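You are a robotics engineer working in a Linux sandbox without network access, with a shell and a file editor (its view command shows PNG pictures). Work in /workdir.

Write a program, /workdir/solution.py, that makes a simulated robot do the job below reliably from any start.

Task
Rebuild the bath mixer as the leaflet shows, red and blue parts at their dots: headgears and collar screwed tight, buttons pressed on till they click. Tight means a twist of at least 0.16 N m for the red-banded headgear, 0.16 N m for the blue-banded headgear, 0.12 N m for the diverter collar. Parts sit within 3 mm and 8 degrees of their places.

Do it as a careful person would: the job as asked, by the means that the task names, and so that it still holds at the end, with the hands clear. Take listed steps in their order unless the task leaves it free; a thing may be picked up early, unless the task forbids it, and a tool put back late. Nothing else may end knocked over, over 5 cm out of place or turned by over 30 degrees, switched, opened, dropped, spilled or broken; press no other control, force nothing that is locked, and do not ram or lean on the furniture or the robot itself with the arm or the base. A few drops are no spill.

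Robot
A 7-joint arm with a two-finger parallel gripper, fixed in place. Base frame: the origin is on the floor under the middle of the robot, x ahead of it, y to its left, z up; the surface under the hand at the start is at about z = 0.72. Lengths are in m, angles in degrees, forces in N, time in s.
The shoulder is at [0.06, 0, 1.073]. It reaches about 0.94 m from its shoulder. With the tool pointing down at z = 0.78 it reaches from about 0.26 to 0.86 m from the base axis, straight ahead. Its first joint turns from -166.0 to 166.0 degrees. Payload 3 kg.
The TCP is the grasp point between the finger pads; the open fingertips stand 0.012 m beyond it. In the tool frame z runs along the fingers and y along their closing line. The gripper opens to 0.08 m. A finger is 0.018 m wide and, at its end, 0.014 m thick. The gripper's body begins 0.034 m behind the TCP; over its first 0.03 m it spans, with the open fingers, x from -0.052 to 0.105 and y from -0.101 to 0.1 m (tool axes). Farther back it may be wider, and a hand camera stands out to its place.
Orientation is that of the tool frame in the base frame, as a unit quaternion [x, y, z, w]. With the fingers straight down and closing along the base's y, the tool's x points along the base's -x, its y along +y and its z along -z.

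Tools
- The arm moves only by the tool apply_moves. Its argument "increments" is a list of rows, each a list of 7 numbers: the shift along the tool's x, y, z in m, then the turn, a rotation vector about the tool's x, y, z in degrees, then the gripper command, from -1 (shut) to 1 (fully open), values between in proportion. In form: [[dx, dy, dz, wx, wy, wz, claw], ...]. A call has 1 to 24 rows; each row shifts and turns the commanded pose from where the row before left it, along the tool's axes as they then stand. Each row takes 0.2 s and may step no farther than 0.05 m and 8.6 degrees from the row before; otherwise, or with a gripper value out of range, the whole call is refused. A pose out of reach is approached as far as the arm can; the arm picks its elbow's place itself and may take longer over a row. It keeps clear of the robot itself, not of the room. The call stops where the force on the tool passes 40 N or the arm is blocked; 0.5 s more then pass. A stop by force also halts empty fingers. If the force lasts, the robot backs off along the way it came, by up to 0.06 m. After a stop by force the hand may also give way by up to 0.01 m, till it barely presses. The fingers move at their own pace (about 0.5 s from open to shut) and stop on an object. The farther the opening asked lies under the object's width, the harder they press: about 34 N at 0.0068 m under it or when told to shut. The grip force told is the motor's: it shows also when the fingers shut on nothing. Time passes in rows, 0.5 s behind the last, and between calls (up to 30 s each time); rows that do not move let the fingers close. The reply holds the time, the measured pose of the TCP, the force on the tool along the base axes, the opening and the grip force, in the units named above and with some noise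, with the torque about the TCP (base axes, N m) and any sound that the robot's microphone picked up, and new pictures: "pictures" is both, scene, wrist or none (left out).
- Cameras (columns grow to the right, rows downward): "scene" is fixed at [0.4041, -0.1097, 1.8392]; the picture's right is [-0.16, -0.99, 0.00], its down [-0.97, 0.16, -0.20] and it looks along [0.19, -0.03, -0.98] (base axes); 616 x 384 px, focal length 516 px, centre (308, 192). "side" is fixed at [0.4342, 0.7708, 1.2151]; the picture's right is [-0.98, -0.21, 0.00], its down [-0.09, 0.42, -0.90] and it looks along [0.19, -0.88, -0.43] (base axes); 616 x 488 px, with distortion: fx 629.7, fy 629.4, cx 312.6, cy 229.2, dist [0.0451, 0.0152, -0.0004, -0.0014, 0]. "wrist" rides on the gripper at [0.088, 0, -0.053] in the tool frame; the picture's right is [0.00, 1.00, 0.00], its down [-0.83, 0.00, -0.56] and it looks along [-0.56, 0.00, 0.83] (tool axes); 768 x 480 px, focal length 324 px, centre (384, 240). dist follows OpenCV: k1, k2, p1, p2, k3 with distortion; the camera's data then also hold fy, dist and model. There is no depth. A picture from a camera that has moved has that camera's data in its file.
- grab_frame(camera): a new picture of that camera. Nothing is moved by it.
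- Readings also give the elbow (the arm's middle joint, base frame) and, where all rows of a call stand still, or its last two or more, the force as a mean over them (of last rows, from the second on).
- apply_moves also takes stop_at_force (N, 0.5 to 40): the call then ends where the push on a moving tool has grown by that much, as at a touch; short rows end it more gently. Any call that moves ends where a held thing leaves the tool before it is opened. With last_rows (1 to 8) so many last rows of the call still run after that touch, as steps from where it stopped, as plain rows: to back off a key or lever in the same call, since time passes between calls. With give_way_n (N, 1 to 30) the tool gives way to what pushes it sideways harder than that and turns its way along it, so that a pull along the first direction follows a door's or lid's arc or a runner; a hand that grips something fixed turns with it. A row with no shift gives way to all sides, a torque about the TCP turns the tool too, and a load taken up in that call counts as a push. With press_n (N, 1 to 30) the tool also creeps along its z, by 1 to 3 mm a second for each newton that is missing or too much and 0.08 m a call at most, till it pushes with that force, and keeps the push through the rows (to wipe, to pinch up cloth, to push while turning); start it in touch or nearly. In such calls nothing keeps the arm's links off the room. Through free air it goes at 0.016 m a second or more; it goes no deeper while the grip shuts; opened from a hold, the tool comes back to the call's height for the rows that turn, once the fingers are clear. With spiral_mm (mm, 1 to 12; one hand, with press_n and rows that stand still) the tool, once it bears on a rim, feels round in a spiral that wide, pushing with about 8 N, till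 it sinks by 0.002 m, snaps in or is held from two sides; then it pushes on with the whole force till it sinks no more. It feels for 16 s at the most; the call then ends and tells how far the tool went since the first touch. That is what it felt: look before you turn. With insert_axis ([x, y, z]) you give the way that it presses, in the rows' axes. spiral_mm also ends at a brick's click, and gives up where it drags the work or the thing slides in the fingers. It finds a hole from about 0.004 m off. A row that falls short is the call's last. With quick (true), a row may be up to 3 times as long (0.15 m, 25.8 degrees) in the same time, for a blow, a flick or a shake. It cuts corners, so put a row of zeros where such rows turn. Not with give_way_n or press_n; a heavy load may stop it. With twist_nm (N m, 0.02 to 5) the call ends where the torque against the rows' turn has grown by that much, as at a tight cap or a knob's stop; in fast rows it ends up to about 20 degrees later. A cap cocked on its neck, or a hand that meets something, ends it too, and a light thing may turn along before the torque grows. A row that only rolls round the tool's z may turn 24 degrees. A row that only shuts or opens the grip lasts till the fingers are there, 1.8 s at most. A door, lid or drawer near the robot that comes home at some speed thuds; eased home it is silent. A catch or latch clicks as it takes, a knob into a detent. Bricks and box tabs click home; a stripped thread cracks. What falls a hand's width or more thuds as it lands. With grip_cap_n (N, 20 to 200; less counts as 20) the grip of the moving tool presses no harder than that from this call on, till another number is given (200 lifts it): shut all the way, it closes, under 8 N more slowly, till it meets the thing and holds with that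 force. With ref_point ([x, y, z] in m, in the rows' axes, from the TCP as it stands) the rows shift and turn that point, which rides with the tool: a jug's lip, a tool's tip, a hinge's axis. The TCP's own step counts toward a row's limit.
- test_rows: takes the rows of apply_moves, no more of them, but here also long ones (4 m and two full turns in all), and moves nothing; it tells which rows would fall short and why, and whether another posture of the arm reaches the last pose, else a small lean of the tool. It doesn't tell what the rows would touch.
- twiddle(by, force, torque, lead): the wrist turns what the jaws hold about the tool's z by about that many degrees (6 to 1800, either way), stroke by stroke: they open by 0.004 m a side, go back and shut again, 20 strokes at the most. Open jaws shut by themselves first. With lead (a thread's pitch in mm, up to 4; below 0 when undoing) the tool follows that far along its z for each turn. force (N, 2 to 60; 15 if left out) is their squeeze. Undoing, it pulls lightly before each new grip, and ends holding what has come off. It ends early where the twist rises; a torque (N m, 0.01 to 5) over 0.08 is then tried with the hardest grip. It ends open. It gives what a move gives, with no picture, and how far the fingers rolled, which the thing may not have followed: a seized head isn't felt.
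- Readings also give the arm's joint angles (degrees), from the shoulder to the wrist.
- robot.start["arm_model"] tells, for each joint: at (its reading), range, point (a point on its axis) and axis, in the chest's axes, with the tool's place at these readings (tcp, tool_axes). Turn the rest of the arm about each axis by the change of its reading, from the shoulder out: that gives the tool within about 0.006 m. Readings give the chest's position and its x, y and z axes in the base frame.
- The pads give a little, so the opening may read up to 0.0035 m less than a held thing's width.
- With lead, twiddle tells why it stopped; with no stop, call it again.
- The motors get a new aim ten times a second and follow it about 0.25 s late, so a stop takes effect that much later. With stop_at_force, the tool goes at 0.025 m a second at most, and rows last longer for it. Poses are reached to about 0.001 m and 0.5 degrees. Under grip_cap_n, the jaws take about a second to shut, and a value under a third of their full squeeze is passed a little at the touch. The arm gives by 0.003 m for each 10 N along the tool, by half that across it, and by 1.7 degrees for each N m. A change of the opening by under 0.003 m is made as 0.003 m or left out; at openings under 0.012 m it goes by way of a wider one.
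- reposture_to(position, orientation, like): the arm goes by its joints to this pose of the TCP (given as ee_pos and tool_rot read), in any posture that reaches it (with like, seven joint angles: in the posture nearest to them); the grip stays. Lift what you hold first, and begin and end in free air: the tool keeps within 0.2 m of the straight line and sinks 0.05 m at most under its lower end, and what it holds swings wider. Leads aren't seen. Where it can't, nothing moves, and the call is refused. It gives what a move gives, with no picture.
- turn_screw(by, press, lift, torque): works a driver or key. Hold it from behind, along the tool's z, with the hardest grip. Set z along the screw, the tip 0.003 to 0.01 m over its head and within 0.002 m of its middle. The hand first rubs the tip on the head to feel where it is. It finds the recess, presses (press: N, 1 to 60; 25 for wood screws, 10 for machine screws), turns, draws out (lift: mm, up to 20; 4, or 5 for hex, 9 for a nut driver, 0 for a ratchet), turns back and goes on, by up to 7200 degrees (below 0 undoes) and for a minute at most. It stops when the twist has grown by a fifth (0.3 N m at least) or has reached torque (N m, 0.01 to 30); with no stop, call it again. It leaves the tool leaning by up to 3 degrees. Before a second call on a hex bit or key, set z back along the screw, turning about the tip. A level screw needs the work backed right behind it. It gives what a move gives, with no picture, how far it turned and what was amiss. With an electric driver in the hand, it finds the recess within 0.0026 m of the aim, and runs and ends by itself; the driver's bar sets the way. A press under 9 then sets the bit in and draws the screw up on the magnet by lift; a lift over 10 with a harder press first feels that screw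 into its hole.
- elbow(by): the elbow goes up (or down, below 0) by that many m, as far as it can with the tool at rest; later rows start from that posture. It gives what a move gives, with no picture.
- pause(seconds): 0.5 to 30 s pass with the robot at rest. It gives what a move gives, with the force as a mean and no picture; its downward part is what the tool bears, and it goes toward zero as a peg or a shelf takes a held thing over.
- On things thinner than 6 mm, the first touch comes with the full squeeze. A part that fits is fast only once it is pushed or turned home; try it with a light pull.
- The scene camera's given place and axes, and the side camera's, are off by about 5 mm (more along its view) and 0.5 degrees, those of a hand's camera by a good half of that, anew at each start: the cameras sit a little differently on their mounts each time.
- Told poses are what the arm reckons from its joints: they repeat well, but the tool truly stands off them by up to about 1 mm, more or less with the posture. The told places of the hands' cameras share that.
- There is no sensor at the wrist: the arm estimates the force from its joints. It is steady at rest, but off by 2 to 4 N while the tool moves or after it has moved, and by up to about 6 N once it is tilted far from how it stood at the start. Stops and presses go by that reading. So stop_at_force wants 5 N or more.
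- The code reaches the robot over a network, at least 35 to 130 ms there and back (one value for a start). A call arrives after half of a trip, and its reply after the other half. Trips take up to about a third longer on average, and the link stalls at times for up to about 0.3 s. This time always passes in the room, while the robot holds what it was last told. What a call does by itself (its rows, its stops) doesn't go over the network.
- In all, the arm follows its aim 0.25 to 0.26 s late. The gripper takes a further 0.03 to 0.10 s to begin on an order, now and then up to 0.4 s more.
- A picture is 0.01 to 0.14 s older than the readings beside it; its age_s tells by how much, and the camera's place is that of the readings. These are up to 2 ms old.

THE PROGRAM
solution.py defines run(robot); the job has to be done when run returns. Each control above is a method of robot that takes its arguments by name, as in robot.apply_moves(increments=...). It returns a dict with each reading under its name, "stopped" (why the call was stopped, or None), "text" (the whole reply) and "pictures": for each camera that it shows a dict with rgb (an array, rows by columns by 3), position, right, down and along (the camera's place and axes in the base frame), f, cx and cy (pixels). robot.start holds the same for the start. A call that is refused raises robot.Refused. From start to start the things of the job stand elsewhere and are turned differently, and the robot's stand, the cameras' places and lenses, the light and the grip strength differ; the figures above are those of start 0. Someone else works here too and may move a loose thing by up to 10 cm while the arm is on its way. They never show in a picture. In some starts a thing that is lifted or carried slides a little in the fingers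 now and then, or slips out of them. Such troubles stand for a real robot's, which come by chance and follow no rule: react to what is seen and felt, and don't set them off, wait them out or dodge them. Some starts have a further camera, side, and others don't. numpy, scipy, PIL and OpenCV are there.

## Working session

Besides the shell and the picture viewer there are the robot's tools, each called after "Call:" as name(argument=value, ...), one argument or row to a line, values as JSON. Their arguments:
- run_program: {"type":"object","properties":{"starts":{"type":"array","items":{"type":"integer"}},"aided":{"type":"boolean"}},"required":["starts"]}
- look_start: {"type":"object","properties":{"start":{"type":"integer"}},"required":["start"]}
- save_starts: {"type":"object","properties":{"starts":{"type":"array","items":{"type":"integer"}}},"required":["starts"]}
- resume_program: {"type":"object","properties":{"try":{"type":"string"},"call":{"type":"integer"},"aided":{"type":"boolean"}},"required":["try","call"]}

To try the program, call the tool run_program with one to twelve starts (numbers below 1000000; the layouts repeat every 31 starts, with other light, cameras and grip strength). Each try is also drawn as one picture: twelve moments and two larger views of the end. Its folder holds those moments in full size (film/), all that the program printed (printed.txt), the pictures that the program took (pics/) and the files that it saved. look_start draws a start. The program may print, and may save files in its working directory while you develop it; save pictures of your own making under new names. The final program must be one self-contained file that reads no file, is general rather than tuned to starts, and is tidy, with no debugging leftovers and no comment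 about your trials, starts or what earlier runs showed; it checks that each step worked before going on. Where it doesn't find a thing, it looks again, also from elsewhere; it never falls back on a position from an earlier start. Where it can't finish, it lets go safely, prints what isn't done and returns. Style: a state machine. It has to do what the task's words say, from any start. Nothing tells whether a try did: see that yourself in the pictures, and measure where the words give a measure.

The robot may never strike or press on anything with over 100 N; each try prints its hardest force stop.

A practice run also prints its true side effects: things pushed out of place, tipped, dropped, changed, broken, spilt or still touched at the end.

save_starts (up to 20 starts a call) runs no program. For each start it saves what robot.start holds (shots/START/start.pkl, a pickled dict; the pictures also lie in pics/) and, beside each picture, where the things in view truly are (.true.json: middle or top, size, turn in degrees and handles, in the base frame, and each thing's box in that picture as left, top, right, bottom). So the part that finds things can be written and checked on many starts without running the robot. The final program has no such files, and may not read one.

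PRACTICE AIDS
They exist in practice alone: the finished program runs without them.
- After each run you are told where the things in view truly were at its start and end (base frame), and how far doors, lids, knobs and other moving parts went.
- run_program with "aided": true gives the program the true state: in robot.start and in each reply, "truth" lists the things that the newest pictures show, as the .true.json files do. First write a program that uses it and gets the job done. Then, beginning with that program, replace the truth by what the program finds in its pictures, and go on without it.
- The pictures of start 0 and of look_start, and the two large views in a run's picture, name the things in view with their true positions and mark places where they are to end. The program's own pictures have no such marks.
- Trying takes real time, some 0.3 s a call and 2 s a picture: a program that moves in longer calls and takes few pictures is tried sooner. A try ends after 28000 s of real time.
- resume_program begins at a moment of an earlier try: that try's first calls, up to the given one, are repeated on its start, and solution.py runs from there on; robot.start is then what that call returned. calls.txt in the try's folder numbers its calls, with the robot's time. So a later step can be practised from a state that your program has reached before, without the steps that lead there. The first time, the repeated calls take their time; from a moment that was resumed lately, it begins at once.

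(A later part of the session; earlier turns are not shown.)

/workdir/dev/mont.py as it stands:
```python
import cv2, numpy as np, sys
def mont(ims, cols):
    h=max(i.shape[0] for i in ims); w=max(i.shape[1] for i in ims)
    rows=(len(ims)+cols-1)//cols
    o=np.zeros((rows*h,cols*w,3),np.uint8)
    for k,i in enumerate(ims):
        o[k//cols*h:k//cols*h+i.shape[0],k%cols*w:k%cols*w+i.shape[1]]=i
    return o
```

View /workdir/tmp/m1.png

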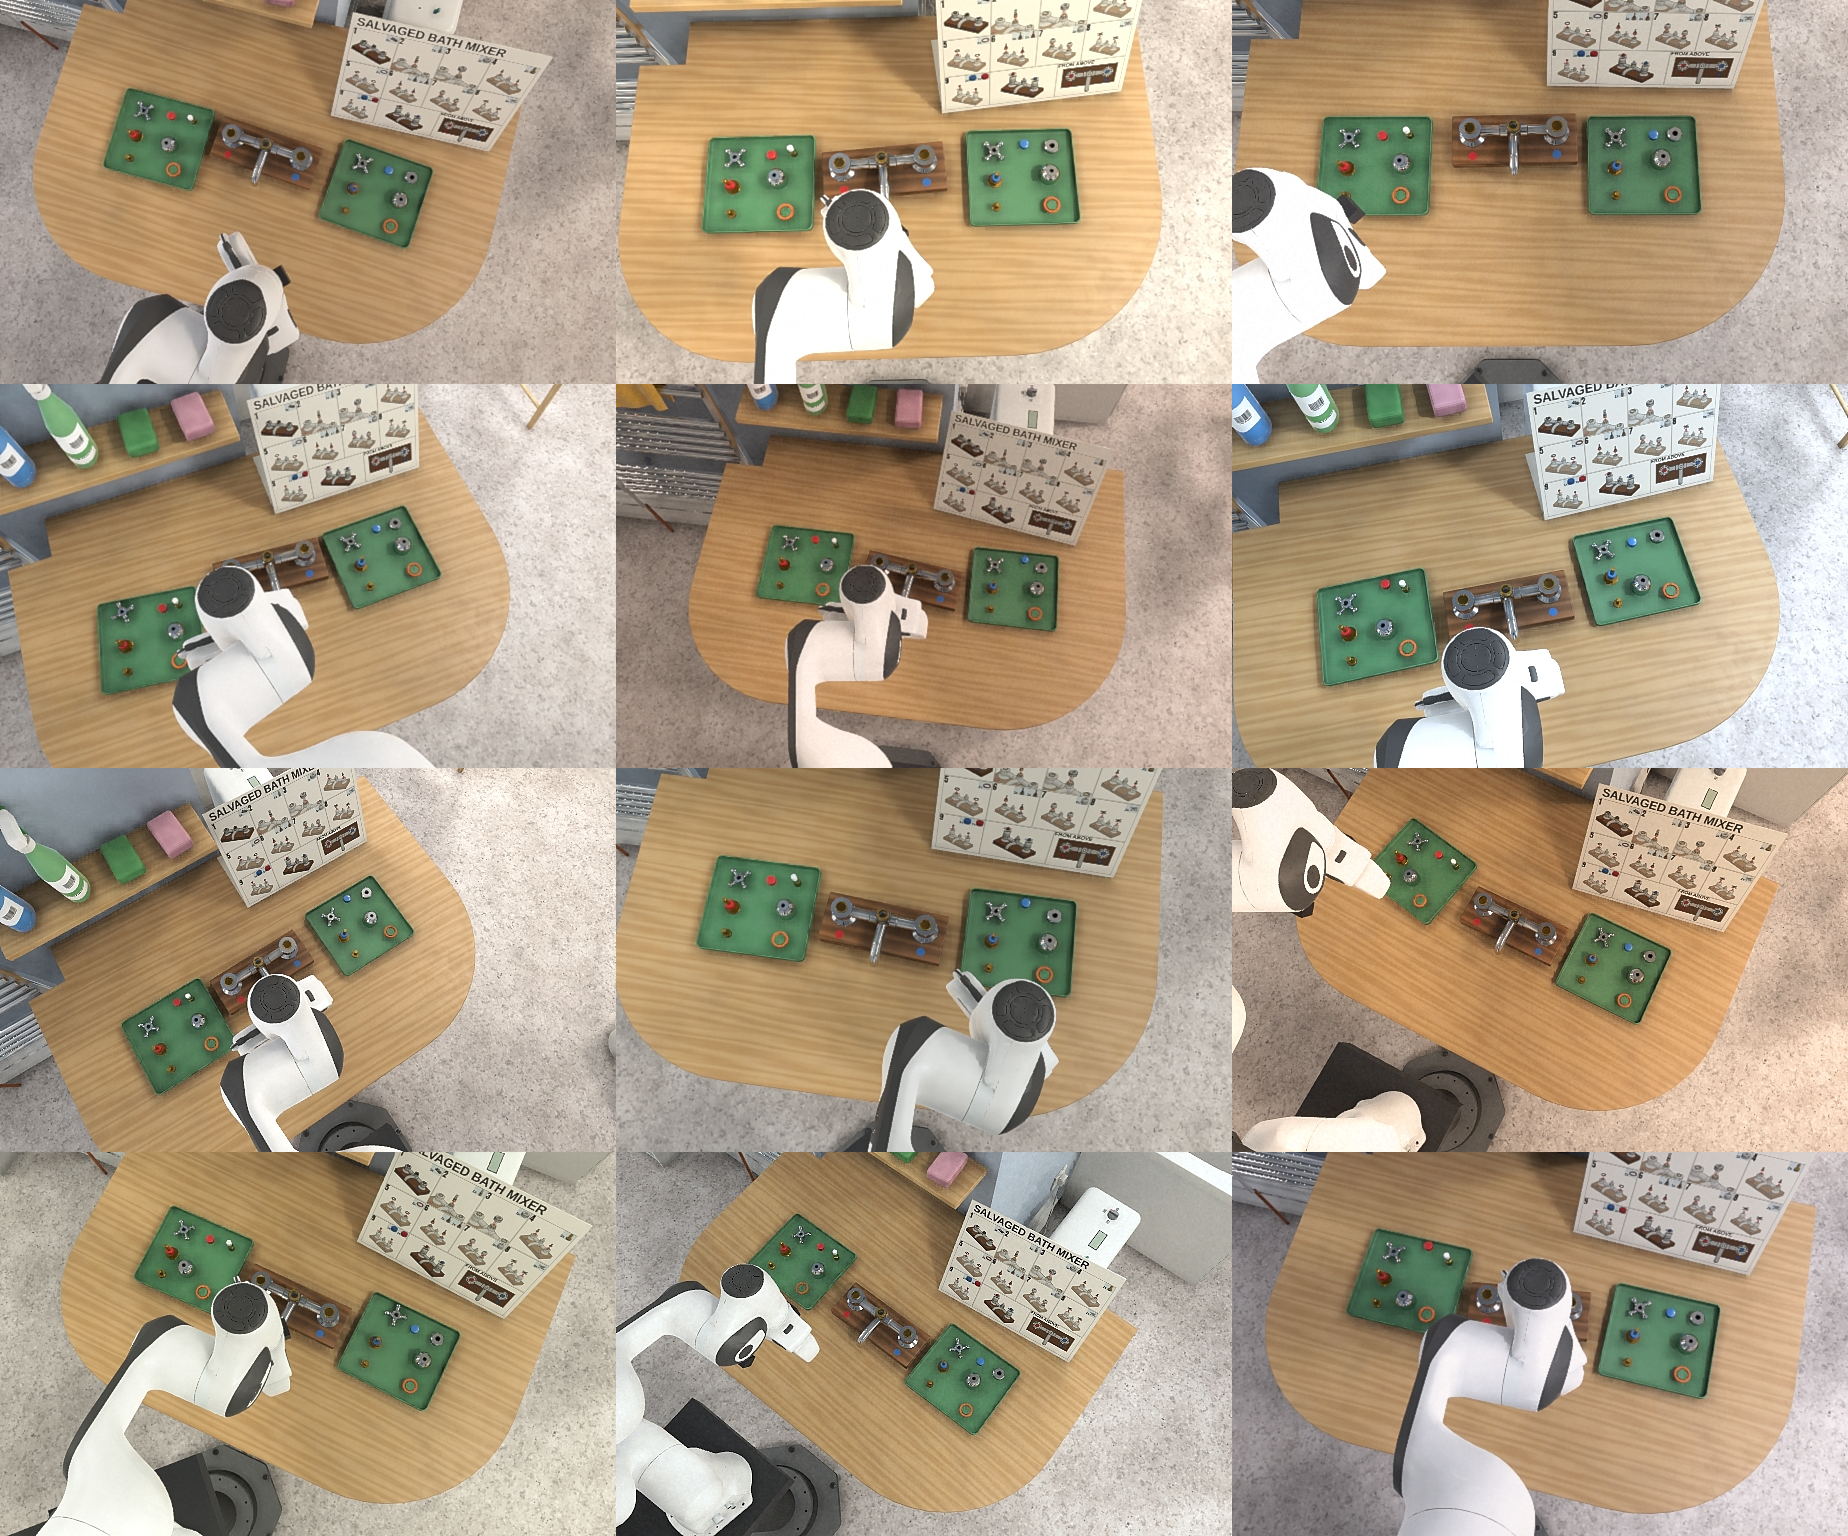

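View /workdir/tmp/m2.png

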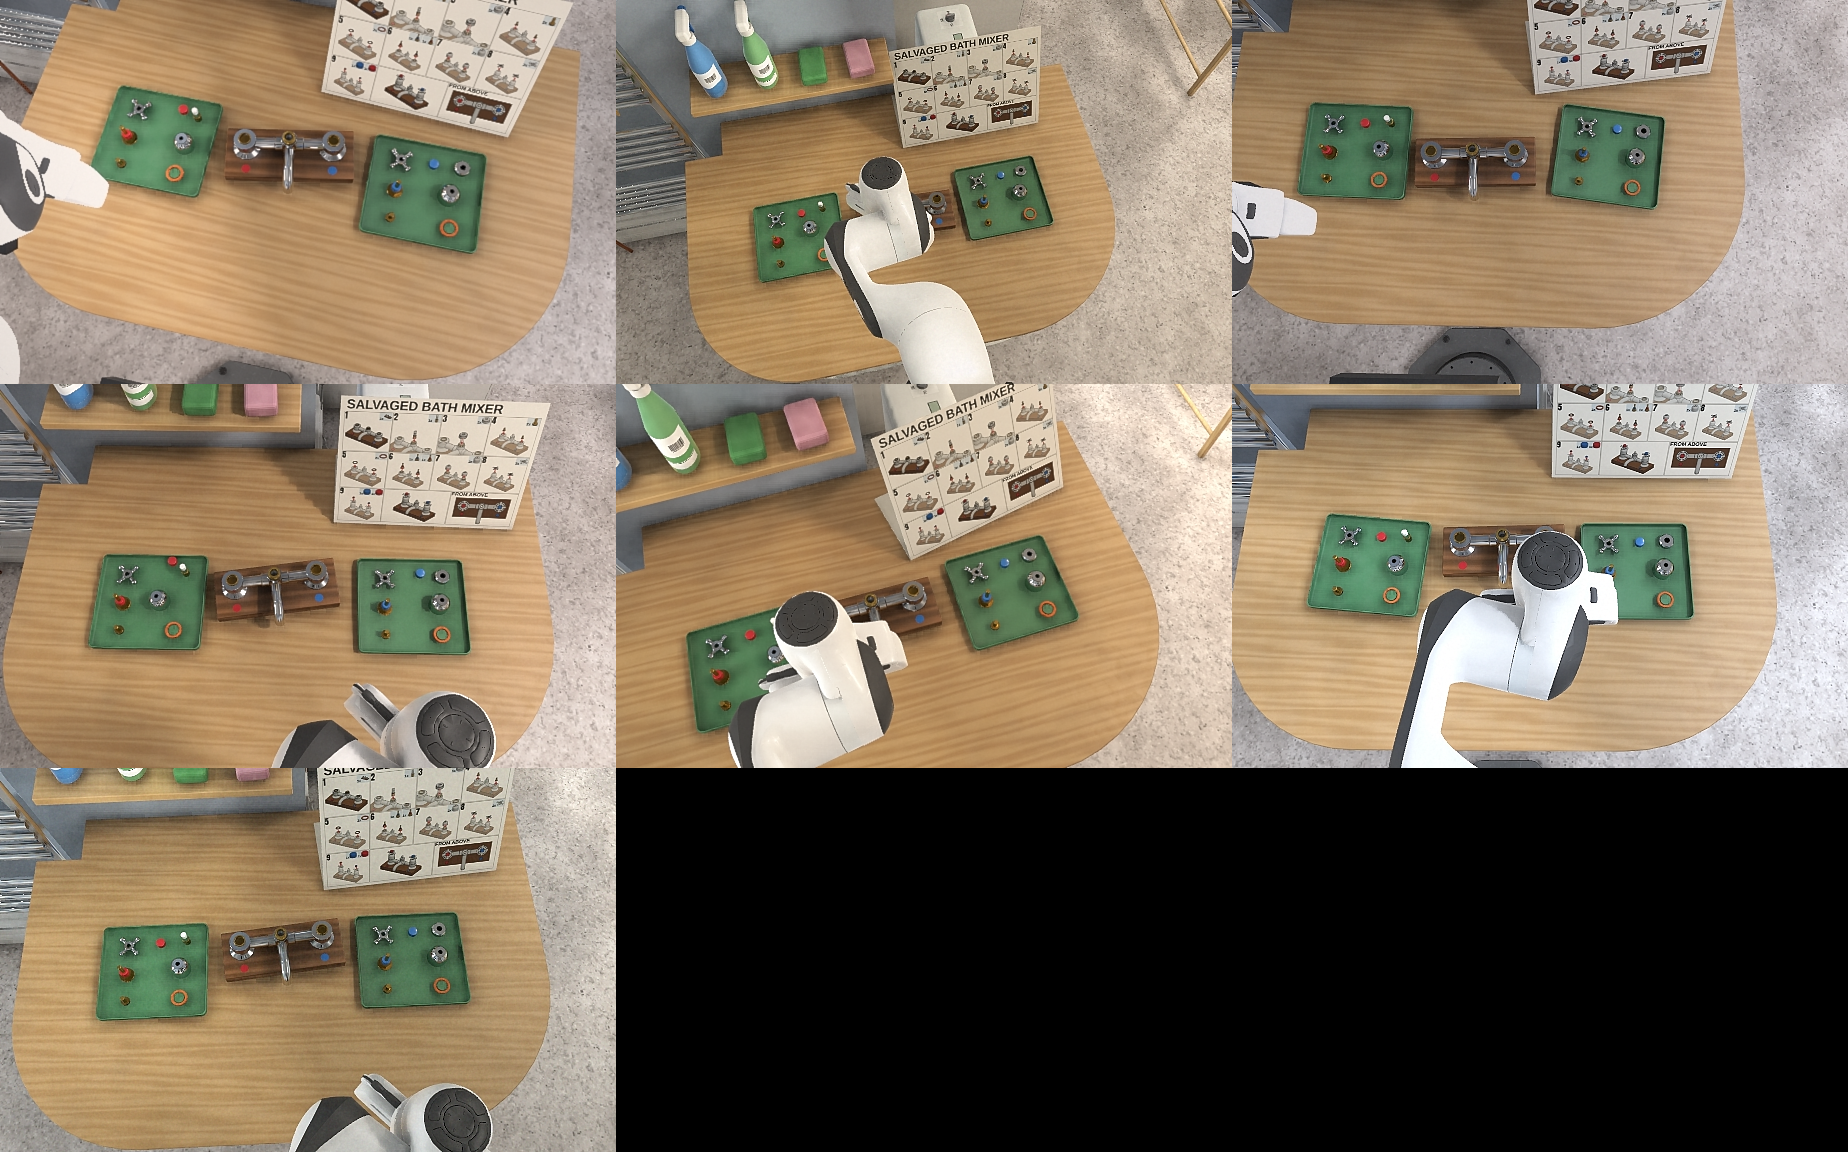

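```bash
cd /workdir; cat > dev/truth.py <<'E'
import json, numpy as np
def truth(s):
    T={}
    for c in ['scene','wrist','side']:
        try: t=json.load(open(f'/workdir/shots/{s}/pics/000_{c}.true.json'))['things']
        except Exception: continue
        for x in t: T[(x['name'],tuple(x['centre']))]=x
    return list(T.values())
E
python3 -c "
import sys; sys.path.insert(0,'dev')
from truth import *
for s in range(31):
    T=truth(s)
    b=[x for x in T if x['name']=='bath mixer body'][0]
    j=[x for x in T if x['name']=='fibre sealing ring']
    y=np.radians(j[0]['yaw'])
    R=np.array([[np.cos(y),np.sin(y)],[-np.sin(y),np.cos(y)]])
    print(s,'ringyaw',[q['yaw'] for q in j],'body',b['yaw'], ' '.join('%s(%d,%d|%d|r%d)'%(x['name'].split()[0][:3]+x['name'].split()[1][:3],*(R@(np.array(x['centre'][:2])-j[0]['centre'][:2])*1000),x['yaw'],np.hypot(x['centre'][0]-.06,x['centre'][1])*1000) for x in T))
"; python3 -c "
import sys; sys.path.insert(0,'dev')
from mont import *
ims=[cv2.imread(f'shots/{s}/pics/000_side.png') for s in [1,2,3,4,5,6,10,17,22]]
cv2.imwrite('tmp/m1.png',mont(ims,3))"
```

```text
0 ringyaw [-90.0, -90.0] body -80.0 batmix(234,85|-80|r610) tapjum(-120,0|-90|r585) fibsea(0,0|-90|r541) belshr(0,70|-90|r608) crohan(-118,128|-45|r701) tapjum(459,0|-90|r605) fibsea(580,0|-90|r674) belshr(580,70|-90|r730) crohan(461,127|-45|r719) divpis(11,136|-90|r670) redhea(-120,60|-90|r639) redtap(-48,134|-90|r683) bluhea(459,60|-90|r657) blutap(532,133|-90|r757) divcol(592,135|-90|r791) hottap(-59,68|-90|r624)
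1 ringyaw [-45.0, -54.0] body -43.0 batmix(223,33|-43|r626) tapjum(-120,0|-45|r643) fibsea(0,0|-45|r604) belshr(0,70|-45|r672) crohan(-118,127|0|r761) tapjum(449,7|-54|r669) fibsea(567,-10|-54|r717) belshr(578,57|-54|r779) crohan(470,133|-9|r792) divpis(12,136|-45|r735) redhea(-120,59|-45|r698) redtap(-27,164|153|r771) bluhea(458,66|-54|r726) blutap(540,128|-54|r819) divcol(599,121|-54|r843) hottap(-60,68|-45|r686)
2 ringyaw [-90.0, -90.0] body -89.0 batmix(246,55|-89|r582) tapjum(-120,0|-90|r585) fibsea(0,0|-90|r541) belshr(0,70|-90|r608) crohan(-118,128|-45|r701) tapjum(459,0|-90|r605) fibsea(580,0|-90|r674) belshr(566,82|173|r731) crohan(461,127|-45|r719) divpis(11,136|-90|r670) redhea(-120,60|-90|r639) redtap(-48,134|-90|r683) bluhea(459,60|-90|r657) blutap(541,161|26|r785) divcol(592,135|-90|r791)
3 ringyaw [-90.0, -90.0] body -90.0 batmix(227,34|-90|r554) tapjum(-120,0|-90|r610) fibsea(0,0|-90|r557) belshr(0,70|-90|r622) crohan(-117,128|-45|r721) tapjum(460,0|-90|r581) fibsea(580,0|-90|r644) belshr(580,70|-90|r701) crohan(462,127|-45|r698) divpis(12,136|-90|r682) redhea(-120,60|-90|r662) redtap(-47,134|-90|r699) bluhea(460,60|-90|r635) blutap(532,133|-90|r733) divcol(592,135|-90|r764) hottap(-59,68|-90|r642)
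4 ringyaw [-45.0, -45.0] body -46.0 batmix(245,28|-46|r624) tapjum(-118,0|-45|r747) fibsea(0,0|-45|r680) belshr(-24,67|138|r750) crohan(-117,128|0|r851) tapjum(461,0|-45|r599) fibsea(581,0|-45|r634) belshr(580,70|-45|r699) crohan(463,127|0|r725) divpis(12,135|-45|r795) redhea(-119,60|-45|r795) redtap(-22,134|-97|r809) bluhea(460,60|-45|r658) blutap(532,133|-45|r745) divcol(592,135|-45|r765)
5 ringyaw [-48.0, -45.0] body -43.0 batmix(243,84|-43|r658) tapjum(-120,0|-48|r723) fibsea(0,0|-48|r656) belshr(0,70|-48|r717) crohan(-119,127|-3|r827) tapjum(464,27|-45|r611) fibsea(584,33|-45|r654) belshr(580,102|-45|r717) crohan(459,155|0|r735) divpis(11,136|-48|r772) redhea(-119,59|-48|r771) redtap(-48,134|-48|r797) bluhea(461,86|-45|r668) blutap(529,165|-45|r760) divcol(589,170|-45|r783) hottap(-60,67|-48|r745)
6 ringyaw [-45.0, -45.0] body -35.0 batmix(231,24|-35|r611) tapjum(-120,0|-45|r690) fibsea(0,0|-45|r635) belshr(0,70|-45|r700) crohan(-118,127|0|r801) tapjum(459,0|-45|r626) fibsea(579,0|-45|r677) belshr(580,70|-45|r739) crohan(461,127|0|r748) divpis(12,136|-45|r759) redhea(-119,60|-45|r742) redtap(-48,134|-45|r778) bluhea(460,60|-45|r683) blutap(532,133|-45|r777) divcol(592,135|-45|r803) coltap(520,67|-45|r711)
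7 ringyaw [-90.0, -90.0] body -92.0 batmix(213,53|-92|r584) tapjum(-120,0|-90|r564) fibsea(0,0|-90|r529) belshr(0,70|-90|r598) crohan(-117,128|-45|r683) tapjum(459,0|-90|r632) fibsea(580,0|-90|r707) belshr(580,70|-90|r760) crohan(461,127|-45|r742) divpis(12,136|-90|r661) redhea(-120,60|-90|r620) redtap(-37,159|-112|r692) bluhea(459,60|-90|r682) blutap(532,133|-90|r783) divcol(592,135|-90|r820) coltap(520,68|-90|r722)
8 ringyaw [-90.0, -90.0] body -89.0 batmix(244,44|-89|r565) tapjum(-120,0|-90|r610) fibsea(0,0|-90|r557) belshr(-14,74|147|r631) crohan(-117,128|-45|r721) tapjum(460,0|-90|r581) fibsea(580,0|-90|r644) belshr(580,70|-90|r701) crohan(462,127|-45|r698) divpis(12,136|-90|r682) redhea(-120,60|-90|r662) redtap(-44,153|-73|r716) bluhea(460,60|-90|r635) blutap(532,133|-90|r733) divcol(592,135|-90|r764)
9 ringyaw [-90.0, -90.0] body -97.0 batmix(231,46|-97|r566) tapjum(-120,0|-90|r610) fibsea(0,0|-90|r557) belshr(-27,78|24|r639) crohan(-117,128|-45|r721) tapjum(460,0|-90|r581) fibsea(580,0|-90|r644) belshr(580,70|-90|r701) crohan(462,127|-45|r698) divpis(12,136|-90|r682) redhea(-120,60|-90|r662) redtap(-31,162|-155|r720) bluhea(460,60|-90|r635) blutap(536,147|13|r746) divcol(592,135|-90|r764) coltap(520,68|-90|r669)
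10 ringyaw [-45.0, -45.0] body -41.0 batmix(219,91|-41|r683) tapjum(-120,0|-45|r643) fibsea(0,0|-45|r604) belshr(0,70|-45|r672) crohan(-118,127|0|r761) tapjum(459,0|-45|r667) fibsea(579,0|-45|r732) belshr(579,69|-45|r789) crohan(461,127|0|r783) divpis(12,136|-45|r735) redhea(-120,59|-45|r698) redtap(-48,134|-45|r746) bluhea(460,60|-45|r721) blutap(547,159|71|r850) divcol(591,136|-45|r852)
11 ringyaw [-52.0, -45.0] body -38.0 batmix(251,55|-38|r617) tapjum(-119,0|-52|r716) fibsea(0,0|-52|r648) belshr(0,69|-52|r709) crohan(-116,128|-7|r818) tapjum(475,52|-45|r626) fibsea(594,67|-45|r677) belshr(586,136|-45|r739) crohan(461,179|0|r748) divpis(12,136|-52|r763) redhea(-119,60|-52|r764) redtap(-34,141|94|r788) bluhea(468,112|-45|r683) blutap(531,194|-45|r777) divcol(590,203|-45|r803) hottap(-59,68|-52|r737)
12 ringyaw [-45.0, -49.0] body -49.0 batmix(218,82|-49|r670) tapjum(-120,0|-45|r690) fibsea(0,0|-45|r635) belshr(-28,58|-38|r701) crohan(-118,127|0|r801) tapjum(451,12|-49|r635) fibsea(570,3|-49|r676) belshr(575,73|-49|r740) crohan(463,140|-4|r761) divpis(12,135|-45|r758) redhea(-119,60|-45|r742) redtap(-48,134|-45|r778) bluhea(456,72|-49|r694) blutap(533,141|-49|r784) divcol(593,137|-49|r805)
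13 ringyaw [-45.0, -45.0] body -41.0 batmix(218,64|-41|r652) tapjum(-120,0|-45|r690) fibsea(0,0|-45|r635) belshr(-20,75|-77|r713) crohan(-118,127|0|r801) tapjum(460,0|-45|r626) fibsea(579,0|-45|r677) belshr(580,70|-45|r739) crohan(461,127|0|r748) divpis(12,135|-45|r758) redhea(-119,60|-45|r742) redtap(-38,132|22|r773) bluhea(460,60|-45|r683) blutap(531,142|143|r785) divcol(592,135|-45|r803)
14 ringyaw [-45.0, -45.0] body -44.0 batmix(242,99|-44|r687) tapjum(-120,0|-45|r690) fibsea(0,0|-45|r635) belshr(0,70|-45|r700) crohan(-118,127|0|r801) tapjum(459,0|-45|r626) fibsea(579,0|-45|r677) belshr(558,77|131|r736) crohan(461,127|0|r748) divpis(12,136|-45|r759) redhea(-119,60|-45|r742) redtap(-48,134|-45|r778) bluhea(460,60|-45|r683) blutap(545,134|-25|r783) divcol(592,135|-45|r803) hottap(-59,67|-45|r721)
15 ringyaw [-99.0, -90.0] body -96.0 batmix(247,152|-96|r624) tapjum(-120,1|-99|r662) fibsea(0,0|-99|r581) belshr(0,69|-99|r638) crohan(-119,146|102|r770) tapjum(478,83|-90|r560) fibsea(597,102|-90|r615) belshr(586,171|-90|r676) crohan(460,210|-45|r681) divpis(11,136|-99|r689) redhea(-120,60|-99|r705) redtap(-26,136|-13|r709) bluhea(469,143|-90|r616) blutap(536,234|-36|r721) divcol(587,238|-90|r739) hottap(-60,68|-99|r672)
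16 ringyaw [-90.0, -90.0] body -98.0 batmix(235,34|-98|r554) tapjum(-120,0|-90|r638) fibsea(0,0|-90|r576) belshr(0,70|-90|r640) crohan(-117,128|-45|r745) tapjum(459,0|-90|r560) fibsea(580,0|-90|r615) belshr(580,70|-90|r676) crohan(461,127|-45|r681) divpis(12,136|-90|r697) redhea(-120,60|-90|r687) redtap(-49,147|52|r731) bluhea(459,60|-90|r616) blutap(544,155|-42|r736) divcol(592,135|-90|r739)
17 ringyaw [-90.0, -90.0] body -91.0 batmix(224,23|-91|r648) tapjum(-120,0|-90|r676) fibsea(0,0|-90|r637) belshr(-40,51|90|r698) crohan(-118,128|-45|r794) tapjum(459,0|-90|r693) fibsea(580,0|-90|r754) belshr(520,27|-164|r746) crohan(461,127|-45|r810) divpis(11,135|-90|r768) redhea(-120,59|-90|r731) redtap(-30,156|135|r797) bluhea(459,59|-90|r747) blutap(532,133|-90|r845) divcol(592,135|-90|r875) hottap(-59,67|-90|r719)
18 ringyaw [-90.0, -90.0] body -89.0 batmix(215,74|-89|r597) tapjum(-120,0|-90|r585) fibsea(0,0|-90|r541) belshr(0,70|-90|r608) crohan(-118,128|-45|r701) tapjum(459,0|-90|r605) fibsea(580,0|-90|r674) belshr(554,62|25|r708) crohan(461,127|-45|r719) divpis(11,136|-90|r670) redhea(-120,60|-90|r639) redtap(-24,147|-33|r689) bluhea(459,60|-90|r657) blutap(535,152|-18|r774) divcol(592,135|-90|r791) hottap(-59,68|-90|r624)
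19 ringyaw [-45.0, -45.0] body -50.0 batmix(222,33|-50|r633) tapjum(-118,0|-45|r747) fibsea(0,0|-45|r680) belshr(0,70|-45|r741) crohan(-117,128|0|r851) tapjum(461,0|-45|r599) fibsea(581,0|-45|r634) belshr(580,70|-45|r699) crohan(463,127|0|r725) divpis(12,135|-45|r795) redhea(-119,60|-45|r795) redtap(-47,133|-45|r820) bluhea(460,60|-45|r658) blutap(526,157|137|r767) divcol(592,135|-45|r765) coltap(520,67|-45|r679)
20 ringyaw [-101.0, -90.0] body -90.0 batmix(249,79|-90|r550) tapjum(-120,0|-101|r640) fibsea(0,0|-101|r565) belshr(-62,36|-166|r631) crohan(-118,127|-56|r738) tapjum(474,93|-90|r581) fibsea(592,116|-90|r644) belshr(579,184|-90|r701) crohan(452,219|-45|r698) divpis(11,135|-101|r676) redhea(-120,59|-101|r685) redtap(-48,134|-101|r704) bluhea(463,152|-90|r635) blutap(520,238|-90|r733) divcol(578,252|-90|r764) hottap(-61,67|-101|r655)
21 ringyaw [-45.0, -48.0] body -46.0 batmix(222,40|-46|r628) tapjum(-120,0|-45|r690) fibsea(0,0|-45|r635) belshr(-65,37|-54|r696) crohan(-118,127|0|r801) tapjum(443,2|-48|r622) fibsea(563,-3|-48|r666) belshr(566,65|-48|r729) crohan(464,144|-37|r765) divpis(12,136|-45|r759) redhea(-119,60|-45|r742) redtap(-48,134|-45|r778) bluhea(446,61|-48|r680) blutap(521,132|-48|r771) divcol(581,131|-48|r794) coltap(506,67|-48|r706)
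22 ringyaw [-90.0, -90.0] body -90.0 batmix(248,29|-90|r551) tapjum(-120,0|-90|r610) fibsea(0,0|-90|r557) belshr(0,70|-90|r622) crohan(-117,128|-45|r721) tapjum(460,0|-90|r581) fibsea(580,0|-90|r644) belshr(548,76|67|r690) crohan(462,127|-45|r698) divpis(12,136|-90|r682) redhea(-120,60|-90|r662) redtap(-47,134|-90|r699) bluhea(460,60|-90|r635) blutap(532,133|-90|r733) divcol(592,135|-90|r764)
23 ringyaw [-45.0, -45.0] body -37.0 batmix(224,39|-37|r630) tapjum(-120,0|-45|r717) fibsea(0,0|-45|r656) belshr(-55,21|-37|r701) crohan(-118,127|0|r824) tapjum(459,0|-45|r611) fibsea(579,0|-45|r654) belshr(579,69|-45|r717) crohan(461,127|0|r735) divpis(12,136|-45|r776) redhea(-120,59|-45|r767) redtap(-45,163|-61|r823) bluhea(459,59|-45|r668) blutap(531,134|-45|r760) divcol(591,136|-45|r783) coltap(520,67|-45|r694)
24 ringyaw [-90.0, -90.0] body -80.0 batmix(233,68|-80|r588) tapjum(-120,0|-90|r610) fibsea(0,0|-90|r557) belshr(0,70|-90|r622) crohan(-117,128|-45|r721) tapjum(460,0|-90|r581) fibsea(580,0|-90|r644) belshr(571,70|81|r696) crohan(462,127|-45|r698) divpis(12,136|-90|r682) redhea(-120,60|-90|r662) redtap(-24,149|-138|r705) bluhea(460,60|-90|r635) blutap(532,133|-90|r733) divcol(592,135|-90|r764) hottap(-59,68|-90|r642)
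25 ringyaw [-45.0, -45.0] body -48.0 batmix(235,45|-48|r633) tapjum(-120,0|-45|r690) fibsea(0,0|-45|r635) belshr(-26,82|-152|r721) crohan(-118,127|0|r801) tapjum(460,0|-45|r626) fibsea(579,0|-45|r677) belshr(569,70|172|r734) crohan(461,127|0|r748) divpis(12,135|-45|r758) redhea(-119,60|-45|r742) redtap(-48,134|-45|r778) bluhea(460,60|-45|r683) blutap(532,133|-45|r777) divcol(592,135|-45|r803) hottap(-59,67|-45|r721)
26 ringyaw [-91.0, -97.0] body -88.0 batmix(217,27|-88|r551) tapjum(-120,0|-91|r593) fibsea(0,0|-91|r545) belshr(0,70|-91|r612) crohan(-116,128|-46|r707) tapjum(450,14|-97|r608) fibsea(570,2|-97|r664) belshr(577,72|-97|r724) crohan(466,142|-52|r729) divpis(13,136|-91|r674) redhea(-119,60|-91|r646) redtap(-46,134|-91|r687) bluhea(457,75|-97|r665) blutap(536,141|-97|r761) divcol(596,136|-97|r788) hottap(-59,68|-91|r630)
27 ringyaw [-45.0, -45.0] body -36.0 batmix(222,77|-36|r664) tapjum(-120,0|-45|r690) fibsea(0,0|-45|r635) belshr(-38,68|-42|r713) crohan(-118,127|0|r801) tapjum(459,0|-45|r626) fibsea(579,0|-45|r677) belshr(580,70|-45|r739) crohan(461,127|0|r748) divpis(12,136|-45|r759) redhea(-119,60|-45|r742) redtap(-21,163|35|r796) bluhea(460,60|-45|r683) blutap(543,144|7|r791) divcol(592,135|-45|r803)
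28 ringyaw [-90.0, -90.0] body -91.0 batmix(218,72|-91|r592) tapjum(-120,0|-90|r610) fibsea(0,0|-90|r557) belshr(0,70|-90|r622) crohan(-117,128|-45|r721) tapjum(460,0|-90|r581) fibsea(580,0|-90|r644) belshr(580,70|-90|r701) crohan(462,127|-45|r698) divpis(12,136|-90|r682) redhea(-120,60|-90|r662) redtap(-47,134|-90|r699) bluhea(460,60|-90|r635) blutap(532,133|-90|r733) divcol(592,135|-90|r764) hottap(-59,68|-90|r642)
29 ringyaw [-95.0, -90.0] body -88.0 batmix(234,103|-88|r610) tapjum(-120,0|-95|r632) fibsea(0,0|-95|r568) belshr(0,70|-95|r631) crohan(-117,128|-50|r737) tapjum(470,34|-90|r581) fibsea(590,44|-90|r644) belshr(584,114|-90|r701) crohan(461,161|-45|r698) divpis(12,135|-95|r687) redhea(-119,59|-95|r680) redtap(-47,134|-95|r709) bluhea(465,93|-90|r635) blutap(530,173|-90|r733) divcol(590,181|-90|r764) coltap(524,107|-90|r669)
30 ringyaw [-45.0, -45.0] body -39.0 batmix(232,81|-39|r670) tapjum(-120,0|-45|r665) fibsea(0,0|-45|r618) belshr(0,70|-45|r685) crohan(-118,127|0|r779) tapjum(459,0|-45|r645) fibsea(579,0|-45|r704) belshr(579,70|-45|r763) crohan(461,127|0|r764) divpis(11,135|-45|r745) redhea(-120,60|-45|r719) redtap(-48,133|-45|r760) bluhea(458,60|-45|r700) blutap(531,133|-45|r797) divcol(591,135|-45|r826)
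```

View /workdir/tmp/m1.png

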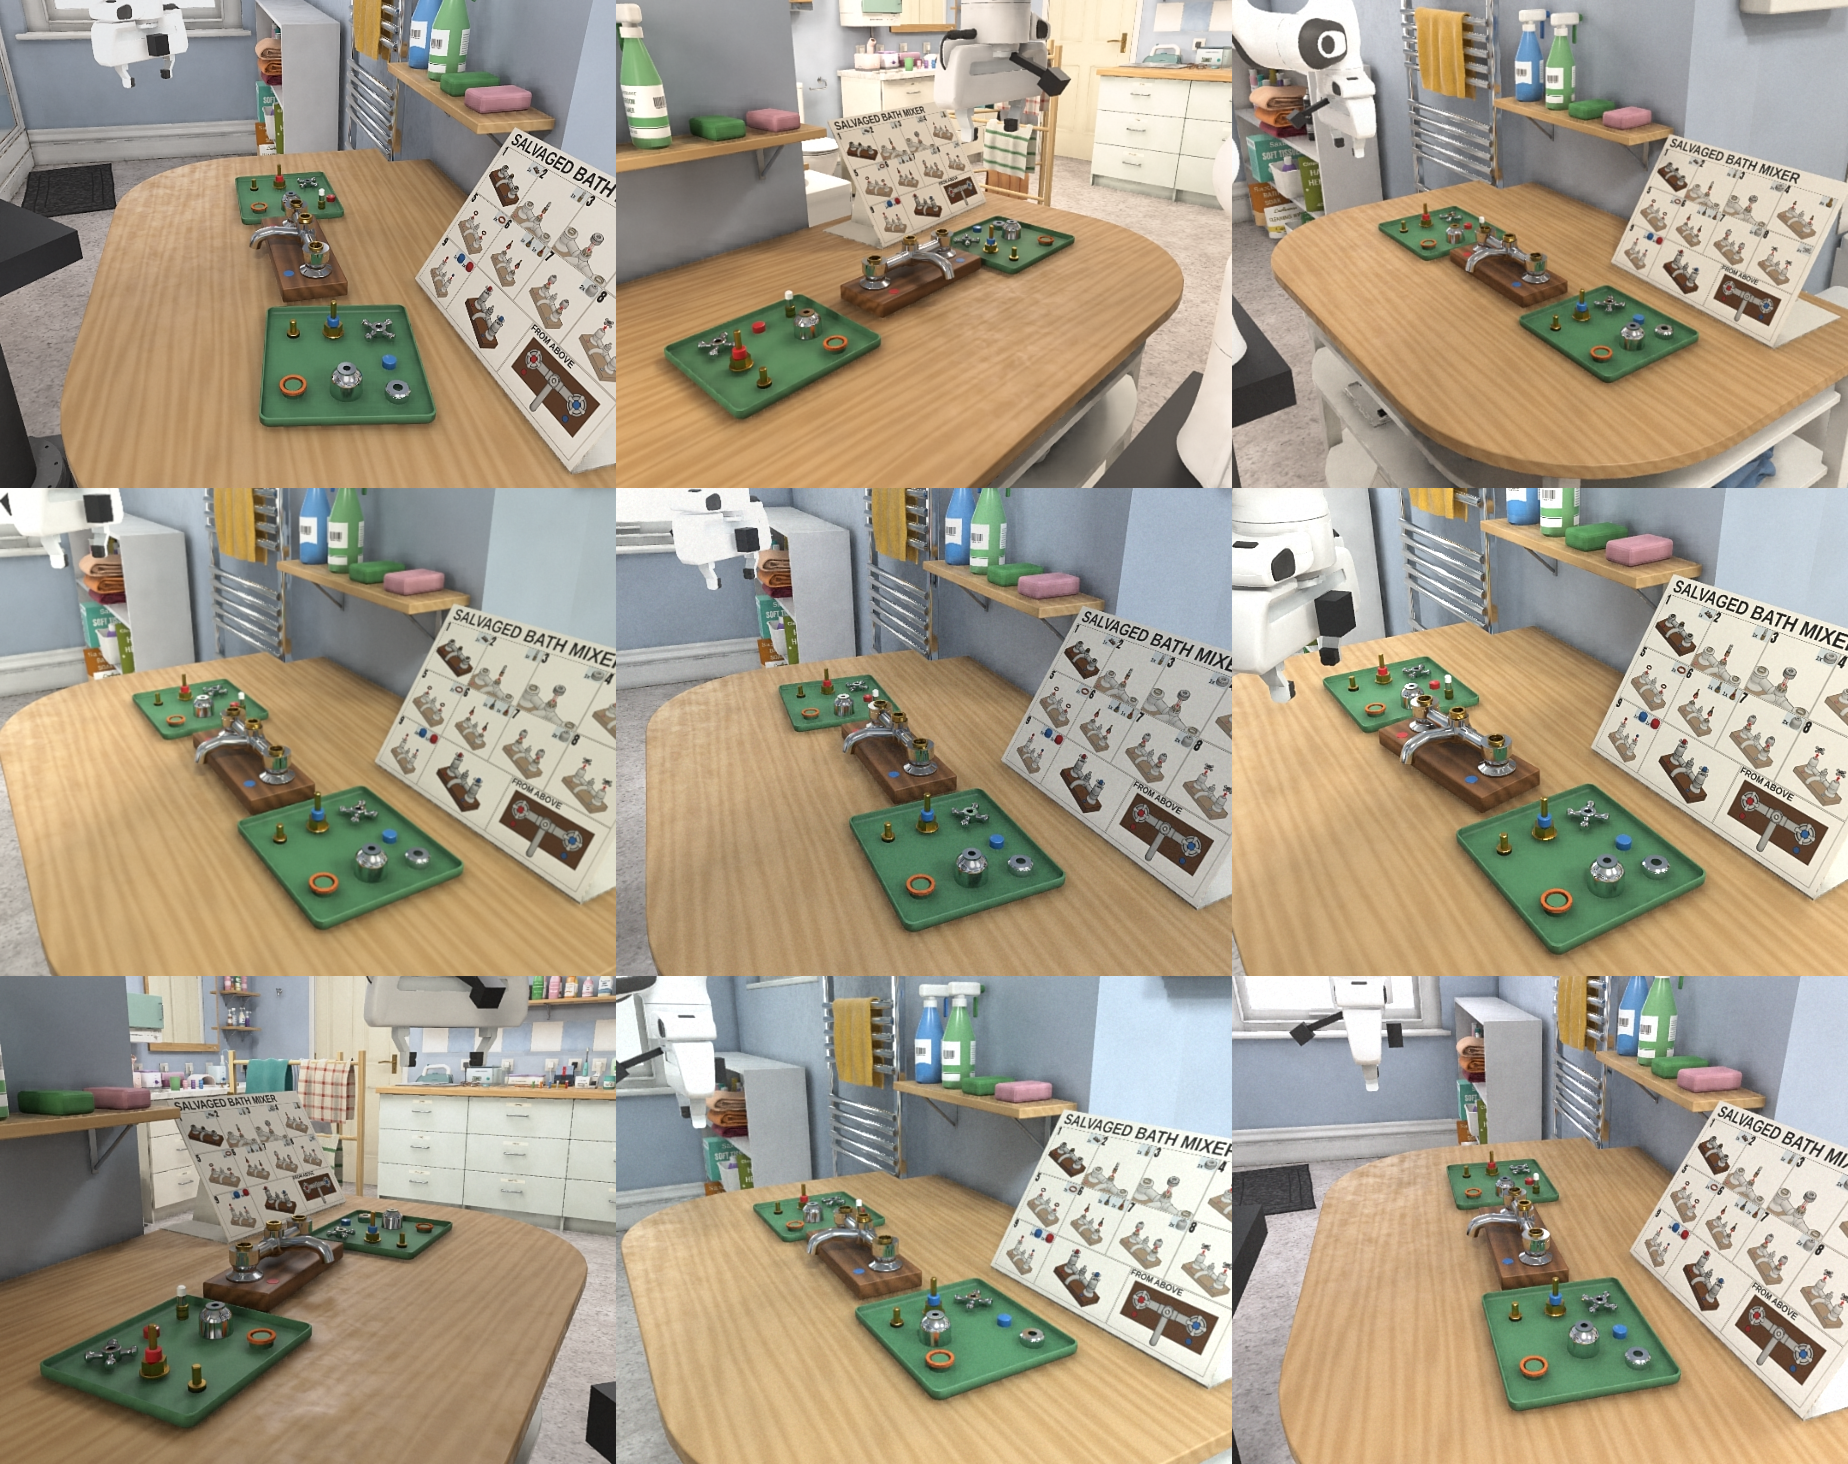

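```bash
cd /workdir; cat > dev/base.py <<'E'
import numpy as np, cv2, pickle, json
from scipy.spatial.transform import Rotation as Rot

def down(yaw, tilt=0.0):
    """tool pointing down; tool -x points along heading yaw; tilt leans fingers outward"""
    return Rot.from_euler('z', yaw, degrees=True) * Rot.from_euler('y', 180 - tilt, degrees=True)

class A:
    def __init__(s, robot):
        s.r = robot; s.last = robot.start; s.claw = 1.0; s.n = 0
    @property
    def p(s): return np.array(s.last['ee_pos'])
    @property
    def R(s): return Rot.from_quat(s.last['tool_rot'])
    def rows(s, p, R, step=0.04, ang=8.0, p0=None, R0=None):
        p0 = s.p if p0 is None else p0; R0 = s.R if R0 is None else R0
        rv = (R0.inv() * R).as_rotvec(degrees=True)
        d = np.array(p) - p0
        n = max(1, int(np.ceil(np.linalg.norm(d) / step)), int(np.ceil(np.linalg.norm(rv) / ang)))
        out = []
        for i in range(n):
            Ri = R0 * Rot.from_rotvec(rv * i / n, degrees=True)
            out.append([*map(float, Ri.inv().apply(d / n)), *map(float, rv / n), s.claw])
        return out
    def do(s, rows, **k):
        for i in range(0, len(rows), 24):
            s.last = s.r.apply_moves(increments=rows[i:i + 24], **k)
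            if s.last['stopped']: break
        s.log()
        return s.last
    def log(s, tag=''):
        l = s.last
        print(tag, 't', l['time_s'], l['ee_pos'], l['tool_rot'], 'F', l['wrist_force'], 'T', l['torque'], 'w', l['width'], 'g', l['grip_force'], 'stop', l['stopped'], {k: v for k, v in l.items() if k not in ('time_s','ee_pos','tool_rot','wrist_force','torque','width','grip_force','stopped','text','pictures','truth','elbow','chest position','chest axes')})
    def go(s, p, R=None, step=0.04, **k):
        return s.do(s.rows(p, s.R if R is None else R, step), **k)
    def grip(s, w, n=3, **k):
        s.claw = float(np.clip(w / 0.04 - 1, -1, 1))
        return s.do([[0, 0, 0, 0, 0, 0, s.claw]] * n, **k)
    def snap(s, name, cam='wrist'):
        r = s.r.grab_frame(camera=cam)
        pic = r['pictures'][cam]
        cv2.imwrite(f'{name}.png', pic['rgb'][:, :, ::-1])
        pickle.dump(dict(pic=pic, last={k: v for k, v in s.last.items() if k != 'pictures'}, truth=r.get('truth')), open(f'{name}.pkl', 'wb'))
        return r
E
cat > dev/ex1.py <<'E'
def run(robot):
    a = A(robot)
    print(robot.start['truth'])
    a.go([0.55, -0.1, 1.0], down(0))
    print(a.last['text'])
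    r = a.snap('a0'); print(r.keys(), r['text'])
    a.go([0.74, -0.36, 0.98], down(-10, 10))
    a.snap('a1')
    a.go([0.80, -0.30, 0.93], down(-10, 15))
    a.snap('a2')
    a.go([0.78, -0.45, 0.93], down(-10, 15))
    a.snap('a3')
    a.go([0.76, -0.30, 0.86], down(-10, 15))
    a.snap('a4')
    a.go([0.76, -0.45, 0.86], down(-10, 15))
    a.snap('a5')
    a.go([0.66, -0.37, 0.90], down(0))
    a.snap('b0')
    a.go([0.66, -0.08, 0.90], down(0))
    a.snap('b1')
    a.go([0.66, 0.21, 0.90], down(0))
    a.snap('b2')
    a.go([0.70, 0.21, 0.83], down(0))
    a.snap('b3')
    a.go([0.62, 0.21, 0.83], down(0))
    a.snap('b4')
E
cat dev/base.py dev/ex1.py > solution.py
python3 -c "
import json,numpy as np
c=json.load(open('shots/0/pics/000_scene.json'))
for u,v in [(305,86),(490,85),(305,0),(515,0)]:
    d=np.array(c['along'])+np.array(c['right'])*(u-308)/c['f']+np.array(c['down'])*(v-192)/c['f']
    p=np.array(c['position']); print(p+d*(0.72-p[2])/d[2])
"
```

```text
[ 0.87279635 -0.18045988  0.72      ]
[ 0.80533337 -0.60173946  0.72      ]
[ 1.08841065 -0.21600651  0.72      ]
[ 1.00624983 -0.7108273   0.72      ]
```

Call:
run_program(
  starts=[0],
  aided=true,
)

```text
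start 0: the program ran to its end; ended at 24 s after 22 calls; force stops 0; side effects: none; picture: runs/004_start0/film.png
truly, at the start (base frame, m): bath mixer body middle [0.665, -0.084, 0.766], turned -80.0 degrees; tap jumper middle [0.58, 0.27, 0.737], turned -90.0 degrees; fibre sealing ring middle [0.58, 0.15, 0.734], turned -90.0 degrees; bell shroud middle [0.65, 0.15, 0.742], turned -90.0 degrees; crosshead handle middle [0.708, 0.268, 0.732], turned -45.0 degrees; tap jumper middle [0.58, -0.31, 0.737], turned -90.0 degrees; fibre sealing ring middle [0.58, -0.43, 0.734], turned -90.0 degrees; bell shroud middle [0.65, -0.43, 0.742], turned -90.0 degrees; crosshead handle middle [0.708, -0.312, 0.732], turned -45.0 degrees; diverter piston middle [0.716, 0.138, 0.747], turned -90.0 degrees; red-banded headgear middle [0.64, 0.27, 0.754], turned -90.0 degrees; red tap button middle [0.714, 0.198, 0.73], turned -90.0 degrees; blue-banded headgear middle [0.64, -0.31, 0.754], turned -90.0 degrees; blue tap button middle [0.714, -0.382, 0.73], turned -90.0 degrees; diverter collar middle [0.716, -0.442, 0.731], turned -90.0 degrees; hot tap tray middle [0.648, 0.21, 0.728], turned -90.0 degrees
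truly, at the end (base frame, m): bath mixer body middle [0.665, -0.084, 0.766], turned -80.0 degrees; tap jumper middle [0.58, 0.27, 0.737], turned -90.0 degrees; fibre sealing ring middle [0.58, 0.15, 0.734], turned -90.0 degrees; bell shroud middle [0.65, 0.15, 0.742], turned -90.0 degrees; crosshead handle middle [0.708, 0.268, 0.732], turned -45.0 degrees; tap jumper middle [0.58, -0.31, 0.737], turned -90.0 degrees; fibre sealing ring middle [0.58, -0.43, 0.734], turned -90.0 degrees; bell shroud middle [0.65, -0.43, 0.742], turned -90.0 degrees; crosshead handle middle [0.708, -0.312, 0.732], turned -45.0 degrees; diverter piston middle [0.716, 0.138, 0.747], turned -90.0 degrees; red-banded headgear middle [0.64, 0.27, 0.754], turned -90.0 degrees; red tap button middle [0.714, 0.198, 0.73], turned -90.0 degrees; blue-banded headgear middle [0.64, -0.31, 0.754], turned -90.0 degrees; blue tap button middle [0.714, -0.382, 0.73], turned -90.0 degrees; diverter collar middle [0.716, -0.442, 0.731], turned -90.0 degrees; hot tap tray middle [0.648, 0.21, 0.728], turned -90.0 degrees
93, -0.006, 0.086] F [0.1, 1.0, -1.0] T [-0.19, 0.04, 0.03] w 0.0801 g 0.1 stop None {'joint angles': [-10.1, 43.3, -26.3, 74.5, 24.9, 58.0, -30.6], "joints allow a turn about the tool's z of": [160.0, -190.0]}
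 t 8.6 [0.7995, -0.3018, 0.9302] [0.086, 0.988, -0.013, 0.13] F [-0.8, 1.4, 0.6] T [-0.25, -0.01, 0.04] w 0.0801 g 0.0 stop None {'joint angles': [-6.8, 49.7, -23.2, 71.9, 27.0, 48.5, -25.9], "joints allow a turn about the tool's z of": [150.0, -210.0]}
 t 10.1 [0.7793, -0.4499, 0.9292] [0.087, 0.988, -0.012, 0.129] F [-0.4, -1.1, 0.0] T [0.12, 0.03, 0.05] w 0.0801 g 0.0 stop None {'joint angles': [-25.2, 67.0, -20.2, 38.8, 26.8, 63.2, -30.8], "joints allow a turn about the tool's z of": [150.0, -180.0]}
 t 11.9 [0.761, -0.2995, 0.8596] [0.087, 0.988, -0.012, 0.131] F [-2.1, -0.6, 0.7] T [0.02, -0.11, 0.04] w 0.0801 g 0.0 stop None {'joint angles': [-6.3, 48.6, -21.4, 84.8, 30.9, 37.1, -31.7], "joints allow a turn about the tool's z of": [160.0, -220.0]}
 t 14.3 [0.7605, -0.4491, 0.8607] [0.085, 0.988, -0.012, 0.131] F [-1.0, 0.0, -1.4] T [-0.06, -0.18, 0.06] w 0.0801 g 0.0 stop None {'joint angles': [-23.3, 64.7, -19.4, 53.6, 29.1, 51.8, -35.8], "joints allow a turn about the tool's z of": [160.0, -190.0]}
 t 15.7 [0.6598, -0.3705, 0.8998] [0.002, 1.0, 0.004, 0.004] F [-1.5, -0.7, 0.4] T [0.15, -0.21, 0.06] w 0.0801 g 0.0 stop None {'joint angles': [-11.0, 41.3, -26.1, 88.1, 21.3, 55.4, -43.3], "joints allow a turn about the tool's z of": [180.0, -200.0]}
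 t 18.0 [0.6598, -0.0794, 0.8999] [0.001, 1.0, -0.002, -0.004] F [0.3, -0.9, 0.2] T [0.09, -0.1, 0.07] w 0.0801 g 0.1 stop None {'joint angles': [16.5, 24.8, -25.1, 114.3, 14.4, 44.3, -16.9], "joints allow a turn about the tool's z of": [160.0, -240.0]}
 t 21.0 [0.66, 0.2095, 0.8996] [-0.003, 1.0, 0.001, 0.001] F [-1.3, -0.6, 0.5] T [-0.03, -0.19, 0.04] w 0.0801 g 0.1 stop None {'joint angles': [36.2, 28.1, -18.3, 107.7, 12.0, 46.0, 11.2], "joints allow a turn about the tool's z of": [130.0, -260.0]}
 t 23.0 [0.6993, 0.2103, 0.8299] [0.002, 1.0, -0.001, -0.001] F [-1.6, -0.2, -0.6] T [0.03, -0.23, 0.06] w 0.0801 g 0.1 stop None {'joint angles': [33.3, 41.1, -17.0, 97.5, 16.1, 44.0, 8.8], "joints allow a turn about the tool's z of": [130.0, -250.0]}
 t 24.2 [0.6197, 0.2102, 0.8295] [0.002, 1.0, 0.0, -0.001] F [-0.4, -0.3, -0.6] T [-0.03, -0.04, 0.06] w 0.0801 g 0.0 stop None {'joint angles': [37.9, 30.7, -17.3, 116.2, 15.2, 35.3, 10.6], "joints allow a turn about the tool's z of": [130.0, -260.0]}
```

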